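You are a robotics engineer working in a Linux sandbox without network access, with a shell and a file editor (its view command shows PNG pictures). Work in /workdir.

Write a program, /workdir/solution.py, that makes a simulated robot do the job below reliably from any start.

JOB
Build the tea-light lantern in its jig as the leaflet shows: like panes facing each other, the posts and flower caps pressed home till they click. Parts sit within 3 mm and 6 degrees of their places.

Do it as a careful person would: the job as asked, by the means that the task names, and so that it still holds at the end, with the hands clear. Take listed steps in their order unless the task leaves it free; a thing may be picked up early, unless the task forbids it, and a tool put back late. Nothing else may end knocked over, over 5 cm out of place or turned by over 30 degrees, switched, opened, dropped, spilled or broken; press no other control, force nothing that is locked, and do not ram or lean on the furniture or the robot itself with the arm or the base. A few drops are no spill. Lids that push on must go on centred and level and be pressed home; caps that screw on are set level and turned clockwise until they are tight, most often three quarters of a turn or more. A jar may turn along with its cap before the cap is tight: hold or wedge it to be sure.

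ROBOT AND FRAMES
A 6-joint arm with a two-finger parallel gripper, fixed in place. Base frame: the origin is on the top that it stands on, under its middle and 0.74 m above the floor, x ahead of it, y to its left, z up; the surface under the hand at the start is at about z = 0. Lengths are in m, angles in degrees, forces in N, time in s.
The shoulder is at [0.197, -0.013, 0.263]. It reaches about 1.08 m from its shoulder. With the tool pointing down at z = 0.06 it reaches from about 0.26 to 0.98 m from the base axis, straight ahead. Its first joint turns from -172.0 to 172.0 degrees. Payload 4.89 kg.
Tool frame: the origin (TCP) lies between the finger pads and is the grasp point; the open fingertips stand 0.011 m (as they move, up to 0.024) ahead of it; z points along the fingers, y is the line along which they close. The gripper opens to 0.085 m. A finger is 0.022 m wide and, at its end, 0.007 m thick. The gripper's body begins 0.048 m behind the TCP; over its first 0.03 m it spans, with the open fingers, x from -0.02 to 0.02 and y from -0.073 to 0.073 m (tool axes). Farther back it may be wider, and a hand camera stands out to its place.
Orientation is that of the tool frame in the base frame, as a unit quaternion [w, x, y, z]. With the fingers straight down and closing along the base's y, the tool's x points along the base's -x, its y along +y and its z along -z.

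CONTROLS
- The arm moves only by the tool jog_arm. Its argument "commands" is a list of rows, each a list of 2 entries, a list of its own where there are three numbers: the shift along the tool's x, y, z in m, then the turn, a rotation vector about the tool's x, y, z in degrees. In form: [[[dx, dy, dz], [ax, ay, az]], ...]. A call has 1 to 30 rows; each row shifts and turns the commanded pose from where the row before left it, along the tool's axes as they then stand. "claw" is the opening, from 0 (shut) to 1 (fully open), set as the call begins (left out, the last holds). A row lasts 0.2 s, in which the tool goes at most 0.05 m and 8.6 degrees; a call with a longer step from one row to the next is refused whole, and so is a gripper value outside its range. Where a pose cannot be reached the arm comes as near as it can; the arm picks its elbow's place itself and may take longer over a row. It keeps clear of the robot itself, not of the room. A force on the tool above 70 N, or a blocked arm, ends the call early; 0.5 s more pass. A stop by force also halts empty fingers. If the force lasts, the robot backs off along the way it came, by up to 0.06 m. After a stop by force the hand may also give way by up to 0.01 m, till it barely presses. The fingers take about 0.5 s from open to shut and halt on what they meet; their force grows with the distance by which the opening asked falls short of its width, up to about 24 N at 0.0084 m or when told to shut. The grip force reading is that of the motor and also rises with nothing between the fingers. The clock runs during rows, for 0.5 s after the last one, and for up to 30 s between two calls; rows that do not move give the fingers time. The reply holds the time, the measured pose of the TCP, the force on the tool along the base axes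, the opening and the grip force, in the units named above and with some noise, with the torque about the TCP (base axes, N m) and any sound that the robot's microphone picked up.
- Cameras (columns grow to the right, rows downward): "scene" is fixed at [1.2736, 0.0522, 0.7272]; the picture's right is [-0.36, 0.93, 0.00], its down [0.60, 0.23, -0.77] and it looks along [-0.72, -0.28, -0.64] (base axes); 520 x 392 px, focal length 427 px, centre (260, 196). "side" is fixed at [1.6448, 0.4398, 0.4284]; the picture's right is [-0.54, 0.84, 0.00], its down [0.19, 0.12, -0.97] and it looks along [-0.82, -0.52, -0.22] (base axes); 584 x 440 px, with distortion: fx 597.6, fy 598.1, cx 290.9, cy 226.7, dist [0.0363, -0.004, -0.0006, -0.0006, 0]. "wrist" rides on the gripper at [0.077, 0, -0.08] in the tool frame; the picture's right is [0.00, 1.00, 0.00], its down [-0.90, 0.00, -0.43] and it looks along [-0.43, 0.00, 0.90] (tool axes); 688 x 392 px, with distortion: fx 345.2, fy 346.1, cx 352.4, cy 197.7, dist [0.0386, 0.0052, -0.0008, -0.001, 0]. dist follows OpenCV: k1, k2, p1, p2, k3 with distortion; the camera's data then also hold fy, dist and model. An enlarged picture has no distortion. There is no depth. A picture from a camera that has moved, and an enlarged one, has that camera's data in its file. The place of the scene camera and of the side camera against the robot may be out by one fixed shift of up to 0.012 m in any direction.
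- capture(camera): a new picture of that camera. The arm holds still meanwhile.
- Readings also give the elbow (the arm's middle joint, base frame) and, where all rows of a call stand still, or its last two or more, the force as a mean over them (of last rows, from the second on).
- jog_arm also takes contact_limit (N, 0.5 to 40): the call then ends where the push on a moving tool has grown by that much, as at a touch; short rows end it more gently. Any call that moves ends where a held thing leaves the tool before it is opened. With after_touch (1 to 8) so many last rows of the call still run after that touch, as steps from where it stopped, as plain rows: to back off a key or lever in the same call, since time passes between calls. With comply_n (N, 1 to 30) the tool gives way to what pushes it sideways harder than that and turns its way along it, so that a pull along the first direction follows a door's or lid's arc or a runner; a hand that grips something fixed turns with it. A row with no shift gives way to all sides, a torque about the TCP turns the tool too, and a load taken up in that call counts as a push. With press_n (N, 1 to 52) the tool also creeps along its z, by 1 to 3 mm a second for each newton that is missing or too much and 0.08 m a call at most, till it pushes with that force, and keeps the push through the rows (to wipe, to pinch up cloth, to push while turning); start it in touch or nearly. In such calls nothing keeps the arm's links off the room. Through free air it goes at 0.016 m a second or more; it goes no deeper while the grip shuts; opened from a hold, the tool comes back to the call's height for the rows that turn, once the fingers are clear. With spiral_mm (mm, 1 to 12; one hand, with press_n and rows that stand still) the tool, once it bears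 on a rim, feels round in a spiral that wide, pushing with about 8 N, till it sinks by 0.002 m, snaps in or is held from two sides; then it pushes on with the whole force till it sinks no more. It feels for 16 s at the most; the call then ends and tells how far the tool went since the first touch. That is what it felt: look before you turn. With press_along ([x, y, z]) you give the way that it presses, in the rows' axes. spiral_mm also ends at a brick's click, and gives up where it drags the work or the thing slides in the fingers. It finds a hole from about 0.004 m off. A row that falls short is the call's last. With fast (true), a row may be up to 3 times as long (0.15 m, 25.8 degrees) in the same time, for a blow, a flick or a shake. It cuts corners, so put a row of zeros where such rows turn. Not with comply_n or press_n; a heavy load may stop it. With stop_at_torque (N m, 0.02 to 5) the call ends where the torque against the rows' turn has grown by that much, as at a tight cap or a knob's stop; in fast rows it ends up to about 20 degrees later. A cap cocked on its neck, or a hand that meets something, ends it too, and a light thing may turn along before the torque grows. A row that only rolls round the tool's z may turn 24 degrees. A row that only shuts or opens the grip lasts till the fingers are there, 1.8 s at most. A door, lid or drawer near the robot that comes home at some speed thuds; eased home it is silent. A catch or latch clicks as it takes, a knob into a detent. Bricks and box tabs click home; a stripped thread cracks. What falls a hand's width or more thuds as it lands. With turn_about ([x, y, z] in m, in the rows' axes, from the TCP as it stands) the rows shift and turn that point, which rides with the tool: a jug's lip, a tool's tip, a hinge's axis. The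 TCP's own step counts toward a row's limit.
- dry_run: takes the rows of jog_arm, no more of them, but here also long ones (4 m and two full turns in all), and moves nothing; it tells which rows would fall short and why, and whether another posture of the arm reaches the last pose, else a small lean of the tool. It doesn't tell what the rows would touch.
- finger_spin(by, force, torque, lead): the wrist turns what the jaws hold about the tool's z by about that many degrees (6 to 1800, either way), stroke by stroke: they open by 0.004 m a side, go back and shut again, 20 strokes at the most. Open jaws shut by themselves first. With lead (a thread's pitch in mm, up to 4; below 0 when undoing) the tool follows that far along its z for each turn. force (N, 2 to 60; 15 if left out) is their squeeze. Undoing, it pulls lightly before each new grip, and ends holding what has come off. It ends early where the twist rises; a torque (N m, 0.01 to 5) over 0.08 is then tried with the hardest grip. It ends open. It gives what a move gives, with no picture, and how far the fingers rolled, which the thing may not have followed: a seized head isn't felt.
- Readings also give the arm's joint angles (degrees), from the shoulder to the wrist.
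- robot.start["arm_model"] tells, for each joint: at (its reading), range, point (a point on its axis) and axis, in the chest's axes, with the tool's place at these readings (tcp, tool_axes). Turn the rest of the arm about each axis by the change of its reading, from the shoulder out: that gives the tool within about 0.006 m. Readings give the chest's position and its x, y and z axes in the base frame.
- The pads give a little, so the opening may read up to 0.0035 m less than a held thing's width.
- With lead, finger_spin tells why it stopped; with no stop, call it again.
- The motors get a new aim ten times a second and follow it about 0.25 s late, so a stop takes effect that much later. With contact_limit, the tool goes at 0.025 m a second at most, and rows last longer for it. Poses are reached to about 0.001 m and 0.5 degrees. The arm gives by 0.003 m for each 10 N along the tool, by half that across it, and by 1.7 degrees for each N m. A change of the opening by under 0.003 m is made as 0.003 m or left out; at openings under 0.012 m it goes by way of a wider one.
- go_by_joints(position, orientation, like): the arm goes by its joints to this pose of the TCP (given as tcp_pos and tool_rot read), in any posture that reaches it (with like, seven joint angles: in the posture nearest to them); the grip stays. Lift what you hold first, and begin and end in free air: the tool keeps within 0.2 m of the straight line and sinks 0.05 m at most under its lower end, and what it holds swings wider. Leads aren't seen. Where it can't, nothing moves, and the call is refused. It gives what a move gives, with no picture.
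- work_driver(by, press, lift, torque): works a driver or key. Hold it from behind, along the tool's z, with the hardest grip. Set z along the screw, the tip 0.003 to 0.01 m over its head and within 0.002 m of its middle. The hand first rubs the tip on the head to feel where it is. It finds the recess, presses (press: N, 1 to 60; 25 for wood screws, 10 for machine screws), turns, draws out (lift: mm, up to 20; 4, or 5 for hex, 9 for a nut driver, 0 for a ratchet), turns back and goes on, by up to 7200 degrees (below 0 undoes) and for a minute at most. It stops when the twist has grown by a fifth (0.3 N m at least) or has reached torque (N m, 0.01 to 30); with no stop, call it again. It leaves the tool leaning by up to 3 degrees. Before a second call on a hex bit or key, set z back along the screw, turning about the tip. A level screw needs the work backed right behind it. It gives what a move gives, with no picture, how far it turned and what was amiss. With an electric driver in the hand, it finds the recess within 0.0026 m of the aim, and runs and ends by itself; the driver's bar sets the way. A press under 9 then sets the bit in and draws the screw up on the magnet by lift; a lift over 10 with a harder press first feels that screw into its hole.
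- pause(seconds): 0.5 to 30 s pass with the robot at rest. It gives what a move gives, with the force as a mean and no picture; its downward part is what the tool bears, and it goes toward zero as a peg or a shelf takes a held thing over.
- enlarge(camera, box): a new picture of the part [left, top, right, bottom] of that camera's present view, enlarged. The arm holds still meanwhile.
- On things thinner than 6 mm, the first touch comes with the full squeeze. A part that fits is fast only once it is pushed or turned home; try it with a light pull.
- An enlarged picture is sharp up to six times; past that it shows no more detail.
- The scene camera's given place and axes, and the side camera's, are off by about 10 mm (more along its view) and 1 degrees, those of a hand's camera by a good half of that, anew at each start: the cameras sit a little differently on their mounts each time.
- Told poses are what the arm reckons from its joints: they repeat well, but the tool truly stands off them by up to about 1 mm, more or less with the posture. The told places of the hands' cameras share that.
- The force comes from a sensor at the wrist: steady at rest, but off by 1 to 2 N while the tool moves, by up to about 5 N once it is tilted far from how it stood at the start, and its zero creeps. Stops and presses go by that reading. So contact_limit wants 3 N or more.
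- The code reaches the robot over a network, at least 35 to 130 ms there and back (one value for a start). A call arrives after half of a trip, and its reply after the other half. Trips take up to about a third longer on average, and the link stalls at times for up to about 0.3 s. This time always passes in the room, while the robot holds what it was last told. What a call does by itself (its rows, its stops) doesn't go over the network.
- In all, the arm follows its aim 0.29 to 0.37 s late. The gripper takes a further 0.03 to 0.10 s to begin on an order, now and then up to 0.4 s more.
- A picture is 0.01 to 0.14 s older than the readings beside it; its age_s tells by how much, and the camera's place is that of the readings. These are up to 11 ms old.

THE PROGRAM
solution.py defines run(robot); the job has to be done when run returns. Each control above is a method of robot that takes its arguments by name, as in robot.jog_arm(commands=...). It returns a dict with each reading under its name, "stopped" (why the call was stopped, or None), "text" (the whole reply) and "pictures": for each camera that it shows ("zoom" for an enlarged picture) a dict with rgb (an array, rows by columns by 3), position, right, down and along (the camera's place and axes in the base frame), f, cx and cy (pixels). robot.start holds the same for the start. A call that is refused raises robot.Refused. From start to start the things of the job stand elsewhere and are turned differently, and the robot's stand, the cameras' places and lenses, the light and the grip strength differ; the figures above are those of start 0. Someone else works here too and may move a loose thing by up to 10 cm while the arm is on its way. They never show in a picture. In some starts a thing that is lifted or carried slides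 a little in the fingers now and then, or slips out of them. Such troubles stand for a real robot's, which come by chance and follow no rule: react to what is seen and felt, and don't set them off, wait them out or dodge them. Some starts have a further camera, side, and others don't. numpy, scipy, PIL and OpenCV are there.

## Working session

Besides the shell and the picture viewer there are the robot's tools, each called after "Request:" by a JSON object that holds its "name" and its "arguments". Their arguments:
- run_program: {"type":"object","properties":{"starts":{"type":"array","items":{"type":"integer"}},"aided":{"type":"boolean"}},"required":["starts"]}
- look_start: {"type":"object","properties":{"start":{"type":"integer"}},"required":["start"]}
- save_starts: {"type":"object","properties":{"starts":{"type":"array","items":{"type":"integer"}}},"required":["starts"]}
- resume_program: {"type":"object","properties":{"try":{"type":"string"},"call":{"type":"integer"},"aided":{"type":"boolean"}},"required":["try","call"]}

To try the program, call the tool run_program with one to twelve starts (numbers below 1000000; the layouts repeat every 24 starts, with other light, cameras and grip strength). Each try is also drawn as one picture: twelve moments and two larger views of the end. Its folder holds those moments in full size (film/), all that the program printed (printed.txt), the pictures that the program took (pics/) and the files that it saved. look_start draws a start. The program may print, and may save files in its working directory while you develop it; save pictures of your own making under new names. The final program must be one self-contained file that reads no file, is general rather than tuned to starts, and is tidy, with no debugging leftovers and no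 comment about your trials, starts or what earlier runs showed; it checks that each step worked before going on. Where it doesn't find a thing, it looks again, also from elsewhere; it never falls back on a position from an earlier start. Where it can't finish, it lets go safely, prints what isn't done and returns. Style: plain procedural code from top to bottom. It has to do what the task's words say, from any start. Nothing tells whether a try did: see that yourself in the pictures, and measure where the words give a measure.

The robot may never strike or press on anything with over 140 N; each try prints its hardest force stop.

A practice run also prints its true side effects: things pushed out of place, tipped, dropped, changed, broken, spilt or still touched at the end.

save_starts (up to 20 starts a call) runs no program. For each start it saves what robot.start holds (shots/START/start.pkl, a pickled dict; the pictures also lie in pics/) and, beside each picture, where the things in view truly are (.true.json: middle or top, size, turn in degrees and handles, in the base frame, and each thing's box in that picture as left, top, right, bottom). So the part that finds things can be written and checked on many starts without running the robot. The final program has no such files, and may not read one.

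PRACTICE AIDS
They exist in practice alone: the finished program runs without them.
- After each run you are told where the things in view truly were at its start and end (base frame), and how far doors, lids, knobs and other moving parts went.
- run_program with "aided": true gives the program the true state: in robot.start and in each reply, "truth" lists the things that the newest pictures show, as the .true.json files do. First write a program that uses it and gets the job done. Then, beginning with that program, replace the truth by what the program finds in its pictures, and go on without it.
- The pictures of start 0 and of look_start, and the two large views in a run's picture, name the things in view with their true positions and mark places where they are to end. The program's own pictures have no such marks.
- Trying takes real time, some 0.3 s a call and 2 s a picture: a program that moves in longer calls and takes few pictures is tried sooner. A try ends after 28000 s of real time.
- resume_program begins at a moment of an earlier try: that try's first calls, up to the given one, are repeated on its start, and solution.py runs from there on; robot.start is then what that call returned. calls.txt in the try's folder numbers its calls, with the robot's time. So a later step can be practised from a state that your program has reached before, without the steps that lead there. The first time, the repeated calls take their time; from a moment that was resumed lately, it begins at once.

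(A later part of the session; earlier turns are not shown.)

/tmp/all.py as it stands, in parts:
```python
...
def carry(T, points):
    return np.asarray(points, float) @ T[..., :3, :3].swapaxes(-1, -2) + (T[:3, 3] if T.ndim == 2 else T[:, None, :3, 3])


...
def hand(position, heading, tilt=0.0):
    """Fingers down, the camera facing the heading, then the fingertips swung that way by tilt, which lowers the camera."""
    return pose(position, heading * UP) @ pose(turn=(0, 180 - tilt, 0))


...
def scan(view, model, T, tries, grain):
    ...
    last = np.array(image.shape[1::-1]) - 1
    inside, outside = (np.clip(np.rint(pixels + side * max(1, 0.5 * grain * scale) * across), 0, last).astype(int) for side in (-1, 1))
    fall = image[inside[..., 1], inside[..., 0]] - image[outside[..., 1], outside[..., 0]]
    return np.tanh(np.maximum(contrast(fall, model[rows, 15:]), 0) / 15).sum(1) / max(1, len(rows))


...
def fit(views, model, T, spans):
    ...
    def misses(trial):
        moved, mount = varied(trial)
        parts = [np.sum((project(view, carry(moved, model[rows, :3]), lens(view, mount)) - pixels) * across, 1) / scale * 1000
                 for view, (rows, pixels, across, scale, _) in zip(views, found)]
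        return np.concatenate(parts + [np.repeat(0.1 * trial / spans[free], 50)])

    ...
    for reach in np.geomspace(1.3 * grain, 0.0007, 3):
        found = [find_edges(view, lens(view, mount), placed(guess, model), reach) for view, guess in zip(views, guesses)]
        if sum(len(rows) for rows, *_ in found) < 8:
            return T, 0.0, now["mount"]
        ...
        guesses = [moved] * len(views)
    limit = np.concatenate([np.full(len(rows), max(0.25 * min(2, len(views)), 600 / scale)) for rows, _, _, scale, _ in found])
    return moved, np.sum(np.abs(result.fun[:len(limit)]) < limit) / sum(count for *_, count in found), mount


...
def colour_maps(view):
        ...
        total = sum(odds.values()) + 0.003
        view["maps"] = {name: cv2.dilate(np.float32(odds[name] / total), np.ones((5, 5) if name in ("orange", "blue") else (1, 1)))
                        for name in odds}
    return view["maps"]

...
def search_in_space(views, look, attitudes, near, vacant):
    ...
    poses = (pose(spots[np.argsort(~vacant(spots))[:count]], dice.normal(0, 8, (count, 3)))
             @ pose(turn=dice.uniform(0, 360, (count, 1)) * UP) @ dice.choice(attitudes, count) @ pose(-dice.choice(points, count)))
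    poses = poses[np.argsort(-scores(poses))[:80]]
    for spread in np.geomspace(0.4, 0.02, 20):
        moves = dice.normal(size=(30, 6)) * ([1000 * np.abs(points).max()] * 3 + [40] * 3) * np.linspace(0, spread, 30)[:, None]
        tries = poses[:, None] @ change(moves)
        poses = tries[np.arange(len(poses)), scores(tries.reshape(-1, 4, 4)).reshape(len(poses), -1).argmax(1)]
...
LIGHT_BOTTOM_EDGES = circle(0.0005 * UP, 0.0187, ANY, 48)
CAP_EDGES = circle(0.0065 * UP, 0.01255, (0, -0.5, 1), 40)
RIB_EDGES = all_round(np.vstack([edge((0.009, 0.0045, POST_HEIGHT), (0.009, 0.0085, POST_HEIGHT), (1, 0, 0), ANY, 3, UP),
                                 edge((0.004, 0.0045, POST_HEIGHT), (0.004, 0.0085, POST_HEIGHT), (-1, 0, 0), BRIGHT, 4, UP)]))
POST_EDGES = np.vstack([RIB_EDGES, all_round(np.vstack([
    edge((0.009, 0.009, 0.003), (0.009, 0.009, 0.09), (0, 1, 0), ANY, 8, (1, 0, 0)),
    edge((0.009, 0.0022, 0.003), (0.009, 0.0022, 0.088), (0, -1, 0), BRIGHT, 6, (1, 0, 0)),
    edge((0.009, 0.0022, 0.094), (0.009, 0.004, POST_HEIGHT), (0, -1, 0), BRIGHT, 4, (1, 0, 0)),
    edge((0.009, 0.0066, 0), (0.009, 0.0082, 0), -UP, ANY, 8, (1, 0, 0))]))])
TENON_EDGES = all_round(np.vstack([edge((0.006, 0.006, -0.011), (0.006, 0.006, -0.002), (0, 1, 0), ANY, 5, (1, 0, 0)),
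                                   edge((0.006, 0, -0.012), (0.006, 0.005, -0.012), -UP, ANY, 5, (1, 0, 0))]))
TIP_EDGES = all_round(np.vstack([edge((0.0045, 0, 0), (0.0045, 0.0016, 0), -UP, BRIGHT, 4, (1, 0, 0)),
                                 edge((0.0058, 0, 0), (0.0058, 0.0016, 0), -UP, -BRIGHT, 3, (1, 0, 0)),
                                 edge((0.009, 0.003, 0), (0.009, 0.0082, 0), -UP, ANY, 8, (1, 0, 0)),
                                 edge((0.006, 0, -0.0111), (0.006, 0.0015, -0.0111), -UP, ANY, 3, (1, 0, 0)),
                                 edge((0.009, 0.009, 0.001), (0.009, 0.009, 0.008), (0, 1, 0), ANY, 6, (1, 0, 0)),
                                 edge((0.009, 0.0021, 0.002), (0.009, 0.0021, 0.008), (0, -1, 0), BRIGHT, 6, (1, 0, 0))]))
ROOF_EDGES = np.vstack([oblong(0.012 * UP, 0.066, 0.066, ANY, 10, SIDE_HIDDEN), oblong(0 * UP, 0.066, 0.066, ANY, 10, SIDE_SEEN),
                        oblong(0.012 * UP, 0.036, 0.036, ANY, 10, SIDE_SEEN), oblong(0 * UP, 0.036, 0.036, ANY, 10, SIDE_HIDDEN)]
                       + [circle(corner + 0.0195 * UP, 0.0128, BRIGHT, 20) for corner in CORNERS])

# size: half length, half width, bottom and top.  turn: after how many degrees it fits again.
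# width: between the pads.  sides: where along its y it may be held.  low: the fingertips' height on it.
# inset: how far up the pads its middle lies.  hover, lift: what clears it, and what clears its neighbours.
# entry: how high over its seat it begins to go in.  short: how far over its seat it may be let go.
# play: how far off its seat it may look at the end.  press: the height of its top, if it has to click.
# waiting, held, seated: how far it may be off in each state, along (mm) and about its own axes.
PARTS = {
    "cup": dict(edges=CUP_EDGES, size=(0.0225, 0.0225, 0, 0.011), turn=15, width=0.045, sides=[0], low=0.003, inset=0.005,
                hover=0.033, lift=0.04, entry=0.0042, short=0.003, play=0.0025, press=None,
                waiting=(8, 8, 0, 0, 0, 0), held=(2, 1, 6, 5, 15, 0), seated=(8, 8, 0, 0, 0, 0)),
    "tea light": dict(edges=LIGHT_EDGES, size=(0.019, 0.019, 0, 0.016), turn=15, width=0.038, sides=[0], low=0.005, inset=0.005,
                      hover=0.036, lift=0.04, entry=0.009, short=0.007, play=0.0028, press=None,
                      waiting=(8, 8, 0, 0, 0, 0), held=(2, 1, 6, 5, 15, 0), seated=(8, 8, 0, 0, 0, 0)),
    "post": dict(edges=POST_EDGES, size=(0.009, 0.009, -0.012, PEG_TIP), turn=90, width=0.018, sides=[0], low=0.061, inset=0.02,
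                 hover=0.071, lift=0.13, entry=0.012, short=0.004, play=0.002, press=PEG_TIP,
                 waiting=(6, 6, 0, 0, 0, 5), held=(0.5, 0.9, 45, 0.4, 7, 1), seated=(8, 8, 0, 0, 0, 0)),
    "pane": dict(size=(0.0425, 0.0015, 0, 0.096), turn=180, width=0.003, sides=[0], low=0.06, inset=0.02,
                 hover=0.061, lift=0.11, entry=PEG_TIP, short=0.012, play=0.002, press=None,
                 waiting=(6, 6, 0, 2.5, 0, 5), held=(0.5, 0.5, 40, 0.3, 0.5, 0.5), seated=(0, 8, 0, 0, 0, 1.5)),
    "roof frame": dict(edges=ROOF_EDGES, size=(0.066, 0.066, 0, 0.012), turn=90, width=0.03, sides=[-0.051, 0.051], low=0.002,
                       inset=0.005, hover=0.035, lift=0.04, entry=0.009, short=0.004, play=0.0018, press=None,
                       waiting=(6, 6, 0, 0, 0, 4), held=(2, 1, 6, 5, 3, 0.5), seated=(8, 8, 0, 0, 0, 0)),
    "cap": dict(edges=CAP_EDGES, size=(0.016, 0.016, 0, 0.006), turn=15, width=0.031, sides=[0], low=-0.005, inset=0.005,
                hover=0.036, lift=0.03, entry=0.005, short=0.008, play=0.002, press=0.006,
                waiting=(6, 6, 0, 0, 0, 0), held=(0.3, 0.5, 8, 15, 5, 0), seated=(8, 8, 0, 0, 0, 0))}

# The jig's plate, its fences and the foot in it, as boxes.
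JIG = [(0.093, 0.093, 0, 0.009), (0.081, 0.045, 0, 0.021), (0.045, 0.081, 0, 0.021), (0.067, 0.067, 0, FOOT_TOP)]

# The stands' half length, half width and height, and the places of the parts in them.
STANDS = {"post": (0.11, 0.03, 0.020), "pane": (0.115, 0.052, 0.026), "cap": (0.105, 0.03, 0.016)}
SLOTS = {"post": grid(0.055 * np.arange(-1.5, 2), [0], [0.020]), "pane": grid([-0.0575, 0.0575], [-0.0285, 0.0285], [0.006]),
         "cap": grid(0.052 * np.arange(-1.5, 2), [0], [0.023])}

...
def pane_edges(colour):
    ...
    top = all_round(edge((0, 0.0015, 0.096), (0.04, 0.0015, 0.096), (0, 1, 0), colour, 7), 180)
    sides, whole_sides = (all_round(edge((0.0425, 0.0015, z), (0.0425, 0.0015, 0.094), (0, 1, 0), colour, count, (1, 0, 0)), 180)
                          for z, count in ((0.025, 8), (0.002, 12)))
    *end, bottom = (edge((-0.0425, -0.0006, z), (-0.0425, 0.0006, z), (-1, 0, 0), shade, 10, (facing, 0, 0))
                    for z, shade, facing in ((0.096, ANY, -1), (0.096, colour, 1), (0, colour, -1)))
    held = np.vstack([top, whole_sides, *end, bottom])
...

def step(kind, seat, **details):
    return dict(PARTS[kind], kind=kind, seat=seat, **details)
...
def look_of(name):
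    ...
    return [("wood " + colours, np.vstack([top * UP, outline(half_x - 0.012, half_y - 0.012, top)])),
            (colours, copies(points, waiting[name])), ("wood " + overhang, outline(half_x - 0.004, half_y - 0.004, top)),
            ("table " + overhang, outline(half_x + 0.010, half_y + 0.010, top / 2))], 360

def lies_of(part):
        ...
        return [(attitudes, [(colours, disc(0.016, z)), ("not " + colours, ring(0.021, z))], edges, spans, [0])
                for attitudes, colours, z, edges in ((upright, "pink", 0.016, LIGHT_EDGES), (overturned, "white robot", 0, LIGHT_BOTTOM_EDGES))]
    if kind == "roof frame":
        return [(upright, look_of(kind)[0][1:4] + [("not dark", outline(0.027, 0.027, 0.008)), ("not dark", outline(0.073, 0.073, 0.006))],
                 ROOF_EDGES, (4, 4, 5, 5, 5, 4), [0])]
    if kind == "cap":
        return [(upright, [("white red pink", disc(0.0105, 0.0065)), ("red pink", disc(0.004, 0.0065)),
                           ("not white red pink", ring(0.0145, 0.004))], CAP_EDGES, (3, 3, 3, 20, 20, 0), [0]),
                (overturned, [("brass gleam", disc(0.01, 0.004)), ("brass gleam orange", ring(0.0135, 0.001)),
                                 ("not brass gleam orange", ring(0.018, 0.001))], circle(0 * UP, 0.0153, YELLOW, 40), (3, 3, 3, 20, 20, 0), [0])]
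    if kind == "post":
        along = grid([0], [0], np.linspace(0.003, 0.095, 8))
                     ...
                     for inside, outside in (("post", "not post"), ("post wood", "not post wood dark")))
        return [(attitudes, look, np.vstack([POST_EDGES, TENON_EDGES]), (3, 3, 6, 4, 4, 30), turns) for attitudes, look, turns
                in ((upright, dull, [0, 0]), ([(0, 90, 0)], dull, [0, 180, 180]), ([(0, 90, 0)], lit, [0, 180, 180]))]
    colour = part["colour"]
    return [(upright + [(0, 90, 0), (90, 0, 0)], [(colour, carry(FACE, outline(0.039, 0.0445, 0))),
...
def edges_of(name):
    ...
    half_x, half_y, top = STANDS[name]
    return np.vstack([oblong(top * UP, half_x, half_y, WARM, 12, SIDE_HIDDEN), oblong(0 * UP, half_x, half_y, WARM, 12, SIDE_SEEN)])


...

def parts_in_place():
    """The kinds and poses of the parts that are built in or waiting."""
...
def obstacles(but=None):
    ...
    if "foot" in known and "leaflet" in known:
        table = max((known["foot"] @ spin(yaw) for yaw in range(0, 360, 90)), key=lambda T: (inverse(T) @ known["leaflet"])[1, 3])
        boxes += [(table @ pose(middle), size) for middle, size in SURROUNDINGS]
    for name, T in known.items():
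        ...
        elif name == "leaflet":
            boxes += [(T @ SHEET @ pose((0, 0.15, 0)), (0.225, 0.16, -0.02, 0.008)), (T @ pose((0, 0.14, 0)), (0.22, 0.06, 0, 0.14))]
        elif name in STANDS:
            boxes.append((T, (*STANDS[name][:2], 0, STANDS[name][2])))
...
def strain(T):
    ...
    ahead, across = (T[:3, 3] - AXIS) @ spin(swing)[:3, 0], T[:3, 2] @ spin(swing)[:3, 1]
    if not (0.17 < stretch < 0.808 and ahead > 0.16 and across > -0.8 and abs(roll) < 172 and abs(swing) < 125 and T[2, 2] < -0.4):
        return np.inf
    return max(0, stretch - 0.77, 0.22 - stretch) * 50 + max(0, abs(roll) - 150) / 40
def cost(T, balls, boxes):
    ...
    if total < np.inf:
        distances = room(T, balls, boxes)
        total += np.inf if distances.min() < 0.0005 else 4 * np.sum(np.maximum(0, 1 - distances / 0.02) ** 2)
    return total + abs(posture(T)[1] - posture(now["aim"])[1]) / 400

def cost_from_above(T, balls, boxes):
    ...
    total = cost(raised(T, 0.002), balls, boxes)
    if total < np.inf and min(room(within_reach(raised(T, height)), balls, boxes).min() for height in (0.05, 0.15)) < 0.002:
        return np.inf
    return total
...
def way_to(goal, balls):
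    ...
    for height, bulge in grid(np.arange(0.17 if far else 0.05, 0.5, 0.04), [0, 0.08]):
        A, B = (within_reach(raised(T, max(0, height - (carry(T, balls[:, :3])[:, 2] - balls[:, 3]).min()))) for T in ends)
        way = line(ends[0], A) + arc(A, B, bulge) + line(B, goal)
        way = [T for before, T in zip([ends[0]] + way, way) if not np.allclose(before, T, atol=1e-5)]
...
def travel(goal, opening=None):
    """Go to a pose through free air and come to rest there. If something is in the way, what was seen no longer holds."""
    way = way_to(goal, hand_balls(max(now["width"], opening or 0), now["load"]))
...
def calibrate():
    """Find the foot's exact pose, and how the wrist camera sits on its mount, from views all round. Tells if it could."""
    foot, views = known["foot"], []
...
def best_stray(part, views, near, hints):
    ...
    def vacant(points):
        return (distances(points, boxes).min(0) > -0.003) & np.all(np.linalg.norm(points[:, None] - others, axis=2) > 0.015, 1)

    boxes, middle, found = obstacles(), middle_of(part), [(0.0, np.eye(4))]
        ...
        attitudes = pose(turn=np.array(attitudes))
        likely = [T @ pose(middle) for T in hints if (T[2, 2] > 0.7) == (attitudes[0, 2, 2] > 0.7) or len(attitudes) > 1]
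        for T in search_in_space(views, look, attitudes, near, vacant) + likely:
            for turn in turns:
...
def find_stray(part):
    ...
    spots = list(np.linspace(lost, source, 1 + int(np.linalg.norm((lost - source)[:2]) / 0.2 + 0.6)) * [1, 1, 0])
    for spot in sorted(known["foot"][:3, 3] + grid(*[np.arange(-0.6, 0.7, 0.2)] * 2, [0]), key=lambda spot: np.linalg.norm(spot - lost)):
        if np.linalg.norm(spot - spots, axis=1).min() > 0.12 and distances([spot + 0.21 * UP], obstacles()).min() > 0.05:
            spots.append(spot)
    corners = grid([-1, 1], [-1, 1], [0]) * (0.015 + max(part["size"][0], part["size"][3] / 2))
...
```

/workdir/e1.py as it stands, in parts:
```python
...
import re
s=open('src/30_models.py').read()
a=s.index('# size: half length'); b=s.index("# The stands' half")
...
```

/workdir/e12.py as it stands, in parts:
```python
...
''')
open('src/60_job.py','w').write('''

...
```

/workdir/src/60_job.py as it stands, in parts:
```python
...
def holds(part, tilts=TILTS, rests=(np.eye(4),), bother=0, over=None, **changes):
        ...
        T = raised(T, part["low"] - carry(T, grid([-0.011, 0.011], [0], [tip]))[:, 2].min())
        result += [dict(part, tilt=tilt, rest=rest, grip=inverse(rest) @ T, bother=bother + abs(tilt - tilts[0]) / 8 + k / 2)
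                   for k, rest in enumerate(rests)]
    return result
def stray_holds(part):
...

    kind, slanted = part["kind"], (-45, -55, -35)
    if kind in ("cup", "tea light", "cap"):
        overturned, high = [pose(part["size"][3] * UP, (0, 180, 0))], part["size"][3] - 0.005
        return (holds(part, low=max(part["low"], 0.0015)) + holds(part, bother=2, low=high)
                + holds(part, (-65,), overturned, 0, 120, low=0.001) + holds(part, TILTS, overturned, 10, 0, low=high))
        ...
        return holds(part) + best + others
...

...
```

```bash
cd /workdir && cp /tmp/all.py /tmp/before.py && python3 - <<'E'
from ed import *
rep('''    return np.asarray(points, float) @ T[..., :3, :3].swapaxes(-1, -2) + (T[:3, 3] if T.ndim == 2 else T[:, None, :3, 3])
''','''    origin = T[:3, 3] if T.ndim == 2 else T[:, None, :3, 3]
    return np.asarray(points, float) @ T[..., :3, :3].swapaxes(-1, -2) + origin
''')
rep('''"""Fingers down, the camera facing the heading, then the fingertips swung that way by tilt, which lowers the camera."""''',
    '''"""Fingers down and the camera facing the heading; tilt swings the fingertips that way and lowers the camera."""''')
rep('''    inside, outside = (np.clip(np.rint(pixels + side * max(1, 0.5 * grain * scale) * across), 0, last).astype(int) for side in (-1, 1))
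''','''    aside = max(1, 0.5 * grain * scale) * across
    inside, outside = (np.clip(np.rint(there), 0, last).astype(int) for there in (pixels - aside, pixels + aside))
''')
rep('''        parts = [np.sum((project(view, carry(moved, model[rows, :3]), lens(view, mount)) - pixels) * across, 1) / scale * 1000
                 for view, (rows, pixels, across, scale, _) in zip(views, found)]
''','''        parts = []
        for view, (rows, pixels, across, scale, _) in zip(views, found):
            expected = project(view, carry(moved, model[rows, :3]), lens(view, mount))
            parts.append(np.sum((expected - pixels) * across, 1) / scale * 1000)
''')
rep('''        found = [find_edges(view, lens(view, mount), placed(guess, model), reach) for view, guess in zip(views, guesses)]
''','''        found = [find_edges(view, lens(view, mount), placed(guessed, model), reach)
                 for view, guessed in zip(views, guesses)]
''')
rep('''    limit = np.concatenate([np.full(len(rows), max(0.25 * min(2, len(views)), 600 / scale)) for rows, _, _, scale, _ in found])
''','''    limit = np.concatenate([np.full(len(rows), max(0.25 * min(2, len(views)), 600 / scale))
                            for rows, _, _, scale, _ in found])
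''')
rep('''        view["maps"] = {name: cv2.dilate(np.float32(odds[name] / total), np.ones((5, 5) if name in ("orange", "blue") else (1, 1)))
                        for name in odds}
''','''        view["maps"] = {name: np.float32(odds[name] / total) for name in odds}
        for name in ("orange", "blue"):
            view["maps"][name] = cv2.dilate(view["maps"][name], np.ones((5, 5)))
''')
rep('''             @ pose(turn=dice.uniform(0, 360, (count, 1)) * UP) @ dice.choice(attitudes, count) @ pose(-dice.choice(points, count)))
''','''             @ pose(turn=dice.uniform(0, 360, (count, 1)) * UP) @ dice.choice(attitudes, count)
             @ pose(-dice.choice(points, count)))
''')
rep('''    for spread in np.geomspace(0.4, 0.02, 20):
        moves = dice.normal(size=(30, 6)) * ([1000 * np.abs(points).max()] * 3 + [40] * 3) * np.linspace(0, spread, 30)[:, None]
''','''    scales = [1000 * np.abs(points).max()] * 3 + [40] * 3
    for spread in np.geomspace(0.4, 0.02, 20):
        moves = dice.normal(size=(30, 6)) * scales * np.linspace(0, spread, 30)[:, None]
''')
s=open('src/30_models.py').read()
a=s.index('RIB_EDGES ='); b=s.index('# size: half length')
s=s[:a]+'''RIB_EDGES = all_round(np.vstack([
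    edge((0.009, 0.0045, POST_HEIGHT), (0.009, 0.0085, POST_HEIGHT), (1, 0, 0), ANY, 3, UP),
    edge((0.004, 0.0045, POST_HEIGHT), (0.004, 0.0085, POST_HEIGHT), (-1, 0, 0), BRIGHT, 4, UP)]))
POST_EDGES = np.vstack([RIB_EDGES, all_round(np.vstack([
    edge((0.009, 0.009, 0.003), (0.009, 0.009, 0.09), (0, 1, 0), ANY, 8, (1, 0, 0)),
    edge((0.009, 0.0022, 0.003), (0.009, 0.0022, 0.088), (0, -1, 0), BRIGHT, 6, (1, 0, 0)),
    edge((0.009, 0.0022, 0.094), (0.009, 0.004, POST_HEIGHT), (0, -1, 0), BRIGHT, 4, (1, 0, 0)),
    edge((0.009, 0.0066, 0), (0.009, 0.0082, 0), -UP, ANY, 8, (1, 0, 0))]))])
TENON_EDGES = all_round(np.vstack([
    edge((0.006, 0.006, -0.011), (0.006, 0.006, -0.002), (0, 1, 0), ANY, 5, (1, 0, 0)),
    edge((0.006, 0, -0.012), (0.006, 0.005, -0.012), -UP, ANY, 5, (1, 0, 0))]))
TIP_EDGES = all_round(np.vstack([
    edge((0.0045, 0, 0), (0.0045, 0.0016, 0), -UP, BRIGHT, 4, (1, 0, 0)),
    edge((0.0058, 0, 0), (0.0058, 0.0016, 0), -UP, -BRIGHT, 3, (1, 0, 0)),
    edge((0.009, 0.003, 0), (0.009, 0.0082, 0), -UP, ANY, 8, (1, 0, 0)),
    edge((0.006, 0, -0.0111), (0.006, 0.0015, -0.0111), -UP, ANY, 3, (1, 0, 0)),
    edge((0.009, 0.009, 0.001), (0.009, 0.009, 0.008), (0, 1, 0), ANY, 6, (1, 0, 0)),
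    edge((0.009, 0.0021, 0.002), (0.009, 0.0021, 0.008), (0, -1, 0), BRIGHT, 6, (1, 0, 0))]))
ROOF_EDGES = np.vstack([
    oblong(0.012 * UP, 0.066, 0.066, ANY, 10, SIDE_HIDDEN), oblong(0 * UP, 0.066, 0.066, ANY, 10, SIDE_SEEN),
    oblong(0.012 * UP, 0.036, 0.036, ANY, 10, SIDE_SEEN), oblong(0 * UP, 0.036, 0.036, ANY, 10, SIDE_HIDDEN),
    *(circle(corner + 0.0195 * UP, 0.0128, BRIGHT, 20) for corner in CORNERS)])

'''+s[b:]
s=s.replace('''CAP_EDGES = circle(0.0065 * UP, 0.01255, (0, -0.5, 1), 40)
''','''CAP_EDGES = circle(0.0065 * UP, 0.01255, (0, -0.5, 1), 40)
CAP_BOTTOM_EDGES = circle(0 * UP, 0.0153, YELLOW, 40)
''')
a=s.index('PARTS = {'); b=s.index("# The jig's plate")
s=s[:a]+'''PARTS = {
    "cup": dict(
        edges=CUP_EDGES, size=(0.0225, 0.0225, 0, 0.011), turn=15, width=0.045, sides=[0],
        low=0.003, inset=0.005, hover=0.033, lift=0.04, entry=0.0042, short=0.003, play=0.0025, press=None,
        waiting=(8, 8, 0, 0, 0, 0), held=(2, 1, 6, 5, 15, 0), seated=(8, 8, 0, 0, 0, 0)),
    "tea light": dict(
        edges=LIGHT_EDGES, size=(0.019, 0.019, 0, 0.016), turn=15, width=0.038, sides=[0],
        low=0.005, inset=0.005, hover=0.036, lift=0.04, entry=0.009, short=0.007, play=0.0028, press=None,
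        waiting=(8, 8, 0, 0, 0, 0), held=(2, 1, 6, 5, 15, 0), seated=(8, 8, 0, 0, 0, 0)),
    "post": dict(
        edges=POST_EDGES, size=(0.009, 0.009, -0.012, PEG_TIP), turn=90, width=0.018, sides=[0],
        low=0.061, inset=0.02, hover=0.071, lift=0.13, entry=0.012, short=0.004, play=0.002, press=PEG_TIP,
        waiting=(6, 6, 0, 0, 0, 5), held=(0.5, 0.9, 45, 0.4, 7, 1), seated=(8, 8, 0, 0, 0, 0)),
    "pane": dict(
        size=(0.0425, 0.0015, 0, 0.096), turn=180, width=0.003, sides=[0],
        low=0.06, inset=0.02, hover=0.061, lift=0.11, entry=PEG_TIP, short=0.012, play=0.002, press=None,
        waiting=(6, 6, 0, 2.5, 0, 5), held=(0.5, 0.5, 40, 0.3, 0.5, 0.5), seated=(0, 8, 0, 0, 0, 1.5)),
    "roof frame": dict(
        edges=ROOF_EDGES, size=(0.066, 0.066, 0, 0.012), turn=90, width=0.03, sides=[-0.051, 0.051],
        low=0.002, inset=0.005, hover=0.035, lift=0.04, entry=0.009, short=0.004, play=0.0018, press=None,
        waiting=(6, 6, 0, 0, 0, 4), held=(2, 1, 6, 5, 3, 0.5), seated=(8, 8, 0, 0, 0, 0)),
    "cap": dict(
        edges=CAP_EDGES, size=(0.016, 0.016, 0, 0.006), turn=15, width=0.031, sides=[0],
        low=-0.005, inset=0.005, hover=0.036, lift=0.03, entry=0.005, short=0.008, play=0.002, press=0.006,
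        waiting=(6, 6, 0, 0, 0, 0), held=(0.3, 0.5, 8, 15, 5, 0), seated=(8, 8, 0, 0, 0, 0))}

'''+s[b:]
open('src/30_models.py','w').write(s)
rep('''[0.020]), "pane": grid(''','''[0.020]),
         "pane": grid(''')
rep('''    sides, whole_sides = (all_round(edge((0.0425, 0.0015, z), (0.0425, 0.0015, 0.094), (0, 1, 0), colour, count, (1, 0, 0)), 180)
                          for z, count in ((0.025, 8), (0.002, 12)))
''','''    sides, whole_sides = (
        all_round(edge((0.0425, 0.0015, z), (0.0425, 0.0015, 0.094), (0, 1, 0), colour, count, (1, 0, 0)), 180)
        for z, count in ((0.025, 8), (0.002, 12)))
''')
rep('''            (colours, copies(points, waiting[name])), ("wood " + overhang,''','''            (colours, copies(points, waiting[name])),
            ("wood " + overhang,''')
rep('''                for attitudes, colours, z, edges in ((upright, "pink", 0.016, LIGHT_EDGES), (overturned,''','''                for attitudes, colours, z, edges in ((upright, "pink", 0.016, LIGHT_EDGES),
                                                     (overturned,''')
rep('''        return [(upright, look_of(kind)[0][1:4] + [("not dark", outline(0.027, 0.027, 0.008)), ("not dark", outline(0.073, 0.073, 0.006))],
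                 ROOF_EDGES, (4, 4, 5, 5, 5, 4), [0])]
''','''        around = [("not dark", outline(0.027, 0.027, 0.008)), ("not dark", outline(0.073, 0.073, 0.006))]
        return [(upright, look_of(kind)[0][1:4] + around, ROOF_EDGES, (4, 4, 5, 5, 5, 4), [0])]
''')
rep('''        return [(upright, [("white red pink", disc(0.0105, 0.0065)), ("red pink", disc(0.004, 0.0065)),
                           ("not white red pink", ring(0.0145, 0.004))], CAP_EDGES, (3, 3, 3, 20, 20, 0), [0]),
                (overturned, [("brass gleam", disc(0.01, 0.004)), ("brass gleam orange", ring(0.0135, 0.001)),
                                 ("not brass gleam orange", ring(0.018, 0.001))], circle(0 * UP, 0.0153, YELLOW, 40), (3, 3, 3, 20, 20, 0), [0])]
''','''        flower = [("white red pink", disc(0.0105, 0.0065)), ("red pink", disc(0.004, 0.0065)),
                  ("not white red pink", ring(0.0145, 0.004))]
        hollow = [("brass gleam", disc(0.01, 0.004)), ("brass gleam orange", ring(0.0135, 0.001)),
                  ("not brass gleam orange", ring(0.018, 0.001))]
        return [(upright, flower, CAP_EDGES, (3, 3, 3, 20, 20, 0), [0]),
                (overturned, hollow, CAP_BOTTOM_EDGES, (3, 3, 3, 20, 20, 0), [0])]
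''')
rep('''        return [(attitudes, look, np.vstack([POST_EDGES, TENON_EDGES]), (3, 3, 6, 4, 4, 30), turns) for attitudes, look, turns
                in ((upright, dull, [0, 0]), ([(0, 90, 0)], dull, [0, 180, 180]), ([(0, 90, 0)], lit, [0, 180, 180]))]
''','''        edges, spans, lying = np.vstack([POST_EDGES, TENON_EDGES]), (3, 3, 6, 4, 4, 30), [(0, 90, 0)]
        return [(upright, dull, edges, spans, [0, 0]), (lying, dull, edges, spans, [0, 180, 180]),
                (lying, lit, edges, spans, [0, 180, 180])]
''')
rep('''WARM, 12, SIDE_HIDDEN), oblong(0 * UP, half_x''','''WARM, 12, SIDE_HIDDEN),
                      oblong(0 * UP, half_x''')
rep('''for yaw in range(0, 360, 90)), key=lambda T: (inverse(T) @ known["leaflet"])[1, 3])''','''for yaw in range(0, 360, 90)),
                    key=lambda T: (inverse(T) @ known["leaflet"])[1, 3])''')
rep('''(0.225, 0.16, -0.02, 0.008)), (T @ pose''','''(0.225, 0.16, -0.02, 0.008)),
                      (T @ pose''')
rep('''    if not (0.17 < stretch < 0.808 and ahead > 0.16 and across > -0.8 and abs(roll) < 172 and abs(swing) < 125 and T[2, 2] < -0.4):
''','''    in_range = 0.17 < stretch < 0.808 and abs(roll) < 172 and abs(swing) < 125
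    clear_of_itself = ahead > 0.16 and across > -0.8 and T[2, 2] < -0.4
    if not (in_range and clear_of_itself):
''')
rep('''    if total < np.inf and min(room(within_reach(raised(T, height)), balls, boxes).min() for height in (0.05, 0.15)) < 0.002:
''','''    above = (within_reach(raised(T, height)) for height in (0.05, 0.15))
    if total < np.inf and min(room(there, balls, boxes).min() for there in above) < 0.002:
''')
rep('''        A, B = (within_reach(raised(T, max(0, height - (carry(T, balls[:, :3])[:, 2] - balls[:, 3]).min()))) for T in ends)
''','''        A, B = (within_reach(raised(T, max(0, height - lowest(T, balls)))) for T in ends)
''')
rep('''def parts_in_place():''','''def lowest(T, balls):
    return (carry(T, balls[:, :3])[:, 2] - balls[:, 3]).min()


def parts_in_place():''')
rep('''    height = -(carry(hand((0, 0, 0), 0, hold["tilt"] + over), balls[:, :3])[:, 2] - balls[:, 3]).min()
''','''    height = -lowest(hand((0, 0, 0), 0, hold["tilt"] + over), balls)
''')
rep('''come to rest there. If something is in the way, what was seen no longer holds."""''','''come to rest there. If something is in the way, what was seen is in doubt."""''')
rep('''"""Find the foot's exact pose, and how the wrist camera sits on its mount, from views all round. Tells if it could."""''',
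    '''"""Find the foot's exact pose and how the wrist camera sits on its mount. Tells if it could."""''')
rep('''        return (distances(points, boxes).min(0) > -0.003) & np.all(np.linalg.norm(points[:, None] - others, axis=2) > 0.015, 1)
''','''        apart = np.all(np.linalg.norm(points[:, None] - others, axis=2) > 0.015, 1)
        return apart & (distances(points, boxes).min(0) > -0.003)
''')
rep('''for T in hints if (T[2, 2] > 0.7) == (attitudes''','''for T in hints
                  if (T[2, 2] > 0.7) == (attitudes''')
rep('''    for spot in sorted(known["foot"][:3, 3] + grid(*[np.arange(-0.6, 0.7, 0.2)] * 2, [0]), key=lambda spot: np.linalg.norm(spot - lost)):
        if np.linalg.norm(spot - spots, axis=1).min() > 0.12 and distances([spot + 0.21 * UP], obstacles()).min() > 0.05:
''','''    across, boxes = np.arange(-0.6, 0.7, 0.2), obstacles()
    for spot in sorted(known["foot"][:3, 3] + grid(across, across, [0]), key=lambda spot: np.linalg.norm(spot - lost)):
        if np.linalg.norm(spot - spots, axis=1).min() > 0.12 and distances([spot + 0.21 * UP], boxes).min() > 0.05:
''')
rep('''grip=inverse(rest) @ T, bother=bother + abs(tilt - tilts[0]) / 8 + k / 2)
                   for k''','''grip=inverse(rest) @ T,
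                        bother=bother + abs(tilt - tilts[0]) / 8 + k / 2) for k''')
rep('''        others = holds(part, (0, -25), lying(0.009, (0.05, 0.03, 0.07, 0.01, 0.09), (0, 180)), 10, 0, then=best[0], **low)
        return holds(part) + best + others
''','''        anywhere = lying(0.009, (0.05, 0.03, 0.07, 0.01, 0.09), (0, 180))
        return holds(part) + best + holds(part, (0, -25), anywhere, 10, 0, then=best[0], **low)
''')
s=open('src/60_job.py').read()
a=s.index('        best = (holds(part, slanted + (-25'); b=s.index('        return holds(part) + best + others\n')
s=s[:a]+'''        best = (holds(part, slanted + (-25, -62), on_face([0.08], [0]), **flat)
                + holds(part, (35, 25), on_face([0.08], [180]), 3, **flat)
                + holds(part, slanted, lying(0.0425, [0.08]), low=0.055, held=(3, 0.5, 10, 0.3, 10, 0.5), **aslant))
        on_edge = lying(0.0425, (0.048, 0.025, 0.071), (0, 180)) + overturned + [np.eye(4)]
        others = (holds(part, (0, -25), on_face((0.048, 0.075, 0.02), (0, 180)), 14, 0, then=best[0], **flat)
                  + holds(part, TILTS, on_edge, 14, 0, then=best[0], low=0.062, **aslant))
'''+s[b:]
open('src/60_job.py','w').write(s)
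rep('''    kind, slanted = part["kind"], (-45, -55, -35)
    if kind in ("cup", "tea light", "cap"):
        overturned, high = [pose(part["size"][3] * UP, (0, 180, 0))], part["size"][3] - 0.005
''','''    def on_face(places, yaws):
        return [T @ spin(90) for T in lying(0.0015, places, yaws)]

    kind, slanted, overturned = part["kind"], (-45, -55, -35), [pose(part["size"][3] * UP, (0, 180, 0))]
    if kind in ("cup", "tea light", "cap"):
        high = part["size"][3] - 0.005
''')
redef('choose_hold','''
def choose_hold(options, places):
    """The easiest of these holds on any of the parts at these poses, and that pose turned to suit it.
    What has been tried on this part already is not readily tried again."""
    choices = []
    for hold in options:
        bother, balls = hold["bother"], hand_balls(opening_for(hold))
        if bother >= min((choice[0] for choice in choices), default=np.inf):
            continue
        if hold["over"] is None:
            bother += min(12, *(choice[0] / 4 for choice in ways_in(hold, inverse(hold["grip"]))))
        for place in places:
            boxes = obstacles(but=place)
            for T in (place @ spin(yaw) for yaw in range(0, 360, hold["turn"])):
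                if T[2, :3] @ hold["rest"][2, :3] > 0.5:
                    grasp = T @ hold["grip"]
                    repeats = sum(gap(grasp, old) < 0.012 and angle_between(grasp, old) < 25 for old in now["tried"])
                    effort = cost_from_above(grasp, balls, boxes) + strain(raised(grasp, hold["lift"]))
                    choices.append((bother + 4 * repeats + effort, hold, T))
    hold, T = easiest(choices)
    now["tried"].append(T @ hold["grip"])
    return hold, T
''')
E
cat src/[0-9]*.py > /tmp/all.py; awk 'length>120' /tmp/all.py; wc /tmp/all.py
cat > eq.py <<'E'
import numpy as np,ast,collections
A,B={},{}
exec(open('/tmp/before.py').read(),A); exec(open('/tmp/all.py').read(),B)
def same(a,b):
    if isinstance(a,dict): return a.keys()==b.keys() and all(same(a[k],b[k]) for k in a)
    if isinstance(a,(list,tuple)): return len(a)==len(b) and all(same(x,y) for x,y in zip(a,b))
    if isinstance(a,np.ndarray): return a.shape==b.shape and np.allclose(a,b)
    return a==b
print([k for k in A if k.isupper() and not same(A[k],B[k])])
for M in (A,B): M['waiting'].update({k:M['SLOTS'].get(k,np.zeros((1,3))) for k in M['PARTS']})
for a,b in zip(A['STEPS'],B['STEPS']):
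    key=lambda h:(h['bother'],tuple(h['grip'].round(5).ravel()+0),h['width'])
    print(a['kind'],same(A['lies_of'](a),B['lies_of'](b)),same(A['look_of'](a['kind']),B['look_of'](b['kind'])),same(sorted(A['stray_holds'](a),key=key),sorted(B['stray_holds'](b),key=key)),end='; ')
src=open('/tmp/all.py').read(); t=ast.parse(src)
uses=collections.Counter(n.id for n in ast.walk(t) if isinstance(n,ast.Name) and isinstance(n.ctx,ast.Load))
print('\nunused globals',[k for k in B if not k.startswith('__') and not uses[k]])
for f in ast.walk(t):
    if isinstance(f,ast.FunctionDef):
        st={n.id for n in ast.walk(f) if isinstance(n,ast.Name) and isinstance(n.ctx,ast.Store)}|{a.arg for a in f.args.args}
        ld={n.id for n in ast.walk(f) if isinstance(n,ast.Name) and isinstance(n.ctx,ast.Load)}
        if st-ld-{'_'}: print('unused local',f.name,st-ld-{'_'})
        if st&set(B): print('shadows',f.name,st&set(B))
E
python3 eq.py
```

```text
 1385  9168 69758 /tmp/all.py
[]
cup True True True; tea light True True True; post True True True; post True True True; post True True True; post True True True; pane True True True; pane True True True; pane True True True; pane True True True; roof frame True True True; cap True True True; cap True True True; cap True True True; cap True True True; 
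unused globals ['run']
shadows line {'step'}
shadows rough_fits {'step'}
shadows search {'step'}
shadows cost {'distances'}
```

```bash
cd /workdir && python3 - <<'E'
from ed import *
s=open('src/30_models.py').read()
s=s.replace('def step(kind','def part_at(kind').replace('step("','part_at("'); open('src/30_models.py','w').write(s)
rep('''        distances = room(T, balls, boxes)
        total += np.inf if distances.min() < 0.0005 else 4 * np.sum(np.maximum(0, 1 - distances / 0.02) ** 2)
''','''        free = room(T, balls, boxes)
        total += np.inf if free.min() < 0.0005 else 4 * np.sum(np.maximum(0, 1 - free / 0.02) ** 2)
''')
E
cat src/[0-9]*.py > /tmp/all.py; awk 'length>120' /tmp/all.py; python3 eq.py; timeout 500 python3 sim.py 0 1 2 3 4 5 6 7 2>&1 | tail -12 | cut -c1-200; bash mk.sh
```

```text
[]
cup True True True; tea light True True True; post True True True; post True True True; post True True True; post True True True; pane True True True; pane True True True; pane True True True; pane True True True; roof frame True True True; cap True True True; cap True True True; cap True True True; cap True True True; 
unused globals ['run']
2 The lantern is built.
    435 s {'smin': 0.208, 'smax': 0.793, 'roll': 143.236, 'wall': 0.089} [('fetch', 'post', -10), ('fetch', 'post', -20), ('fetch', 'cap', -10)] 6
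3 The lantern is built.
    457 s {'smin': 0.225, 'smax': 0.807, 'roll': 151.982, 'wall': 0.012} [('fetch', 'post', 10), ('fetch', 'pane', 10), ('fetch', 'pane', -40), ('fetch', 'pane', -20), ('fetch', 'pane', 30)] 6
4 The lantern is built.
    441 s {'smin': 0.221, 'smax': 0.781, 'roll': 139.736, 'wall': 0.08} [('fetch', 'post', -10), ('fetch', 'cap', 20), ('fetch', 'cap', 20), ('fetch', 'cap', 20), ('fetch', 'cap', 10)] 6
5 The lantern is built.
    457 s {'smin': 0.218, 'smax': 0.8, 'roll': 155.512, 'wall': 0.018} [('fetch', 'tea light', 30), ('fetch', 'post', 10), ('fetch', 'post', 30), ('fetch', 'cap', -10), ('fetch', 'cap', -20)] 6
6 The lantern is built.
    448 s {'smin': 0.211, 'smax': 0.807, 'roll': 109.408, 'wall': 0.018} [('fetch', 'tea light', -20), ('fetch', 'post', 10), ('fetch', 'post', 20), ('fetch', 'pane', 20), ('fetch', 'pane', 10), ('fet
7 The lantern is built.
    443 s {'smin': 0.208, 'smax': 0.806, 'roll': 151.695, 'wall': 0.061} [('fetch', 'post', -10), ('fetch', 'post', -20), ('fetch', 'cap', 10), ('fetch', 'cap', 10), ('fetch', 'cap', 20), ('fetch', 'c
```

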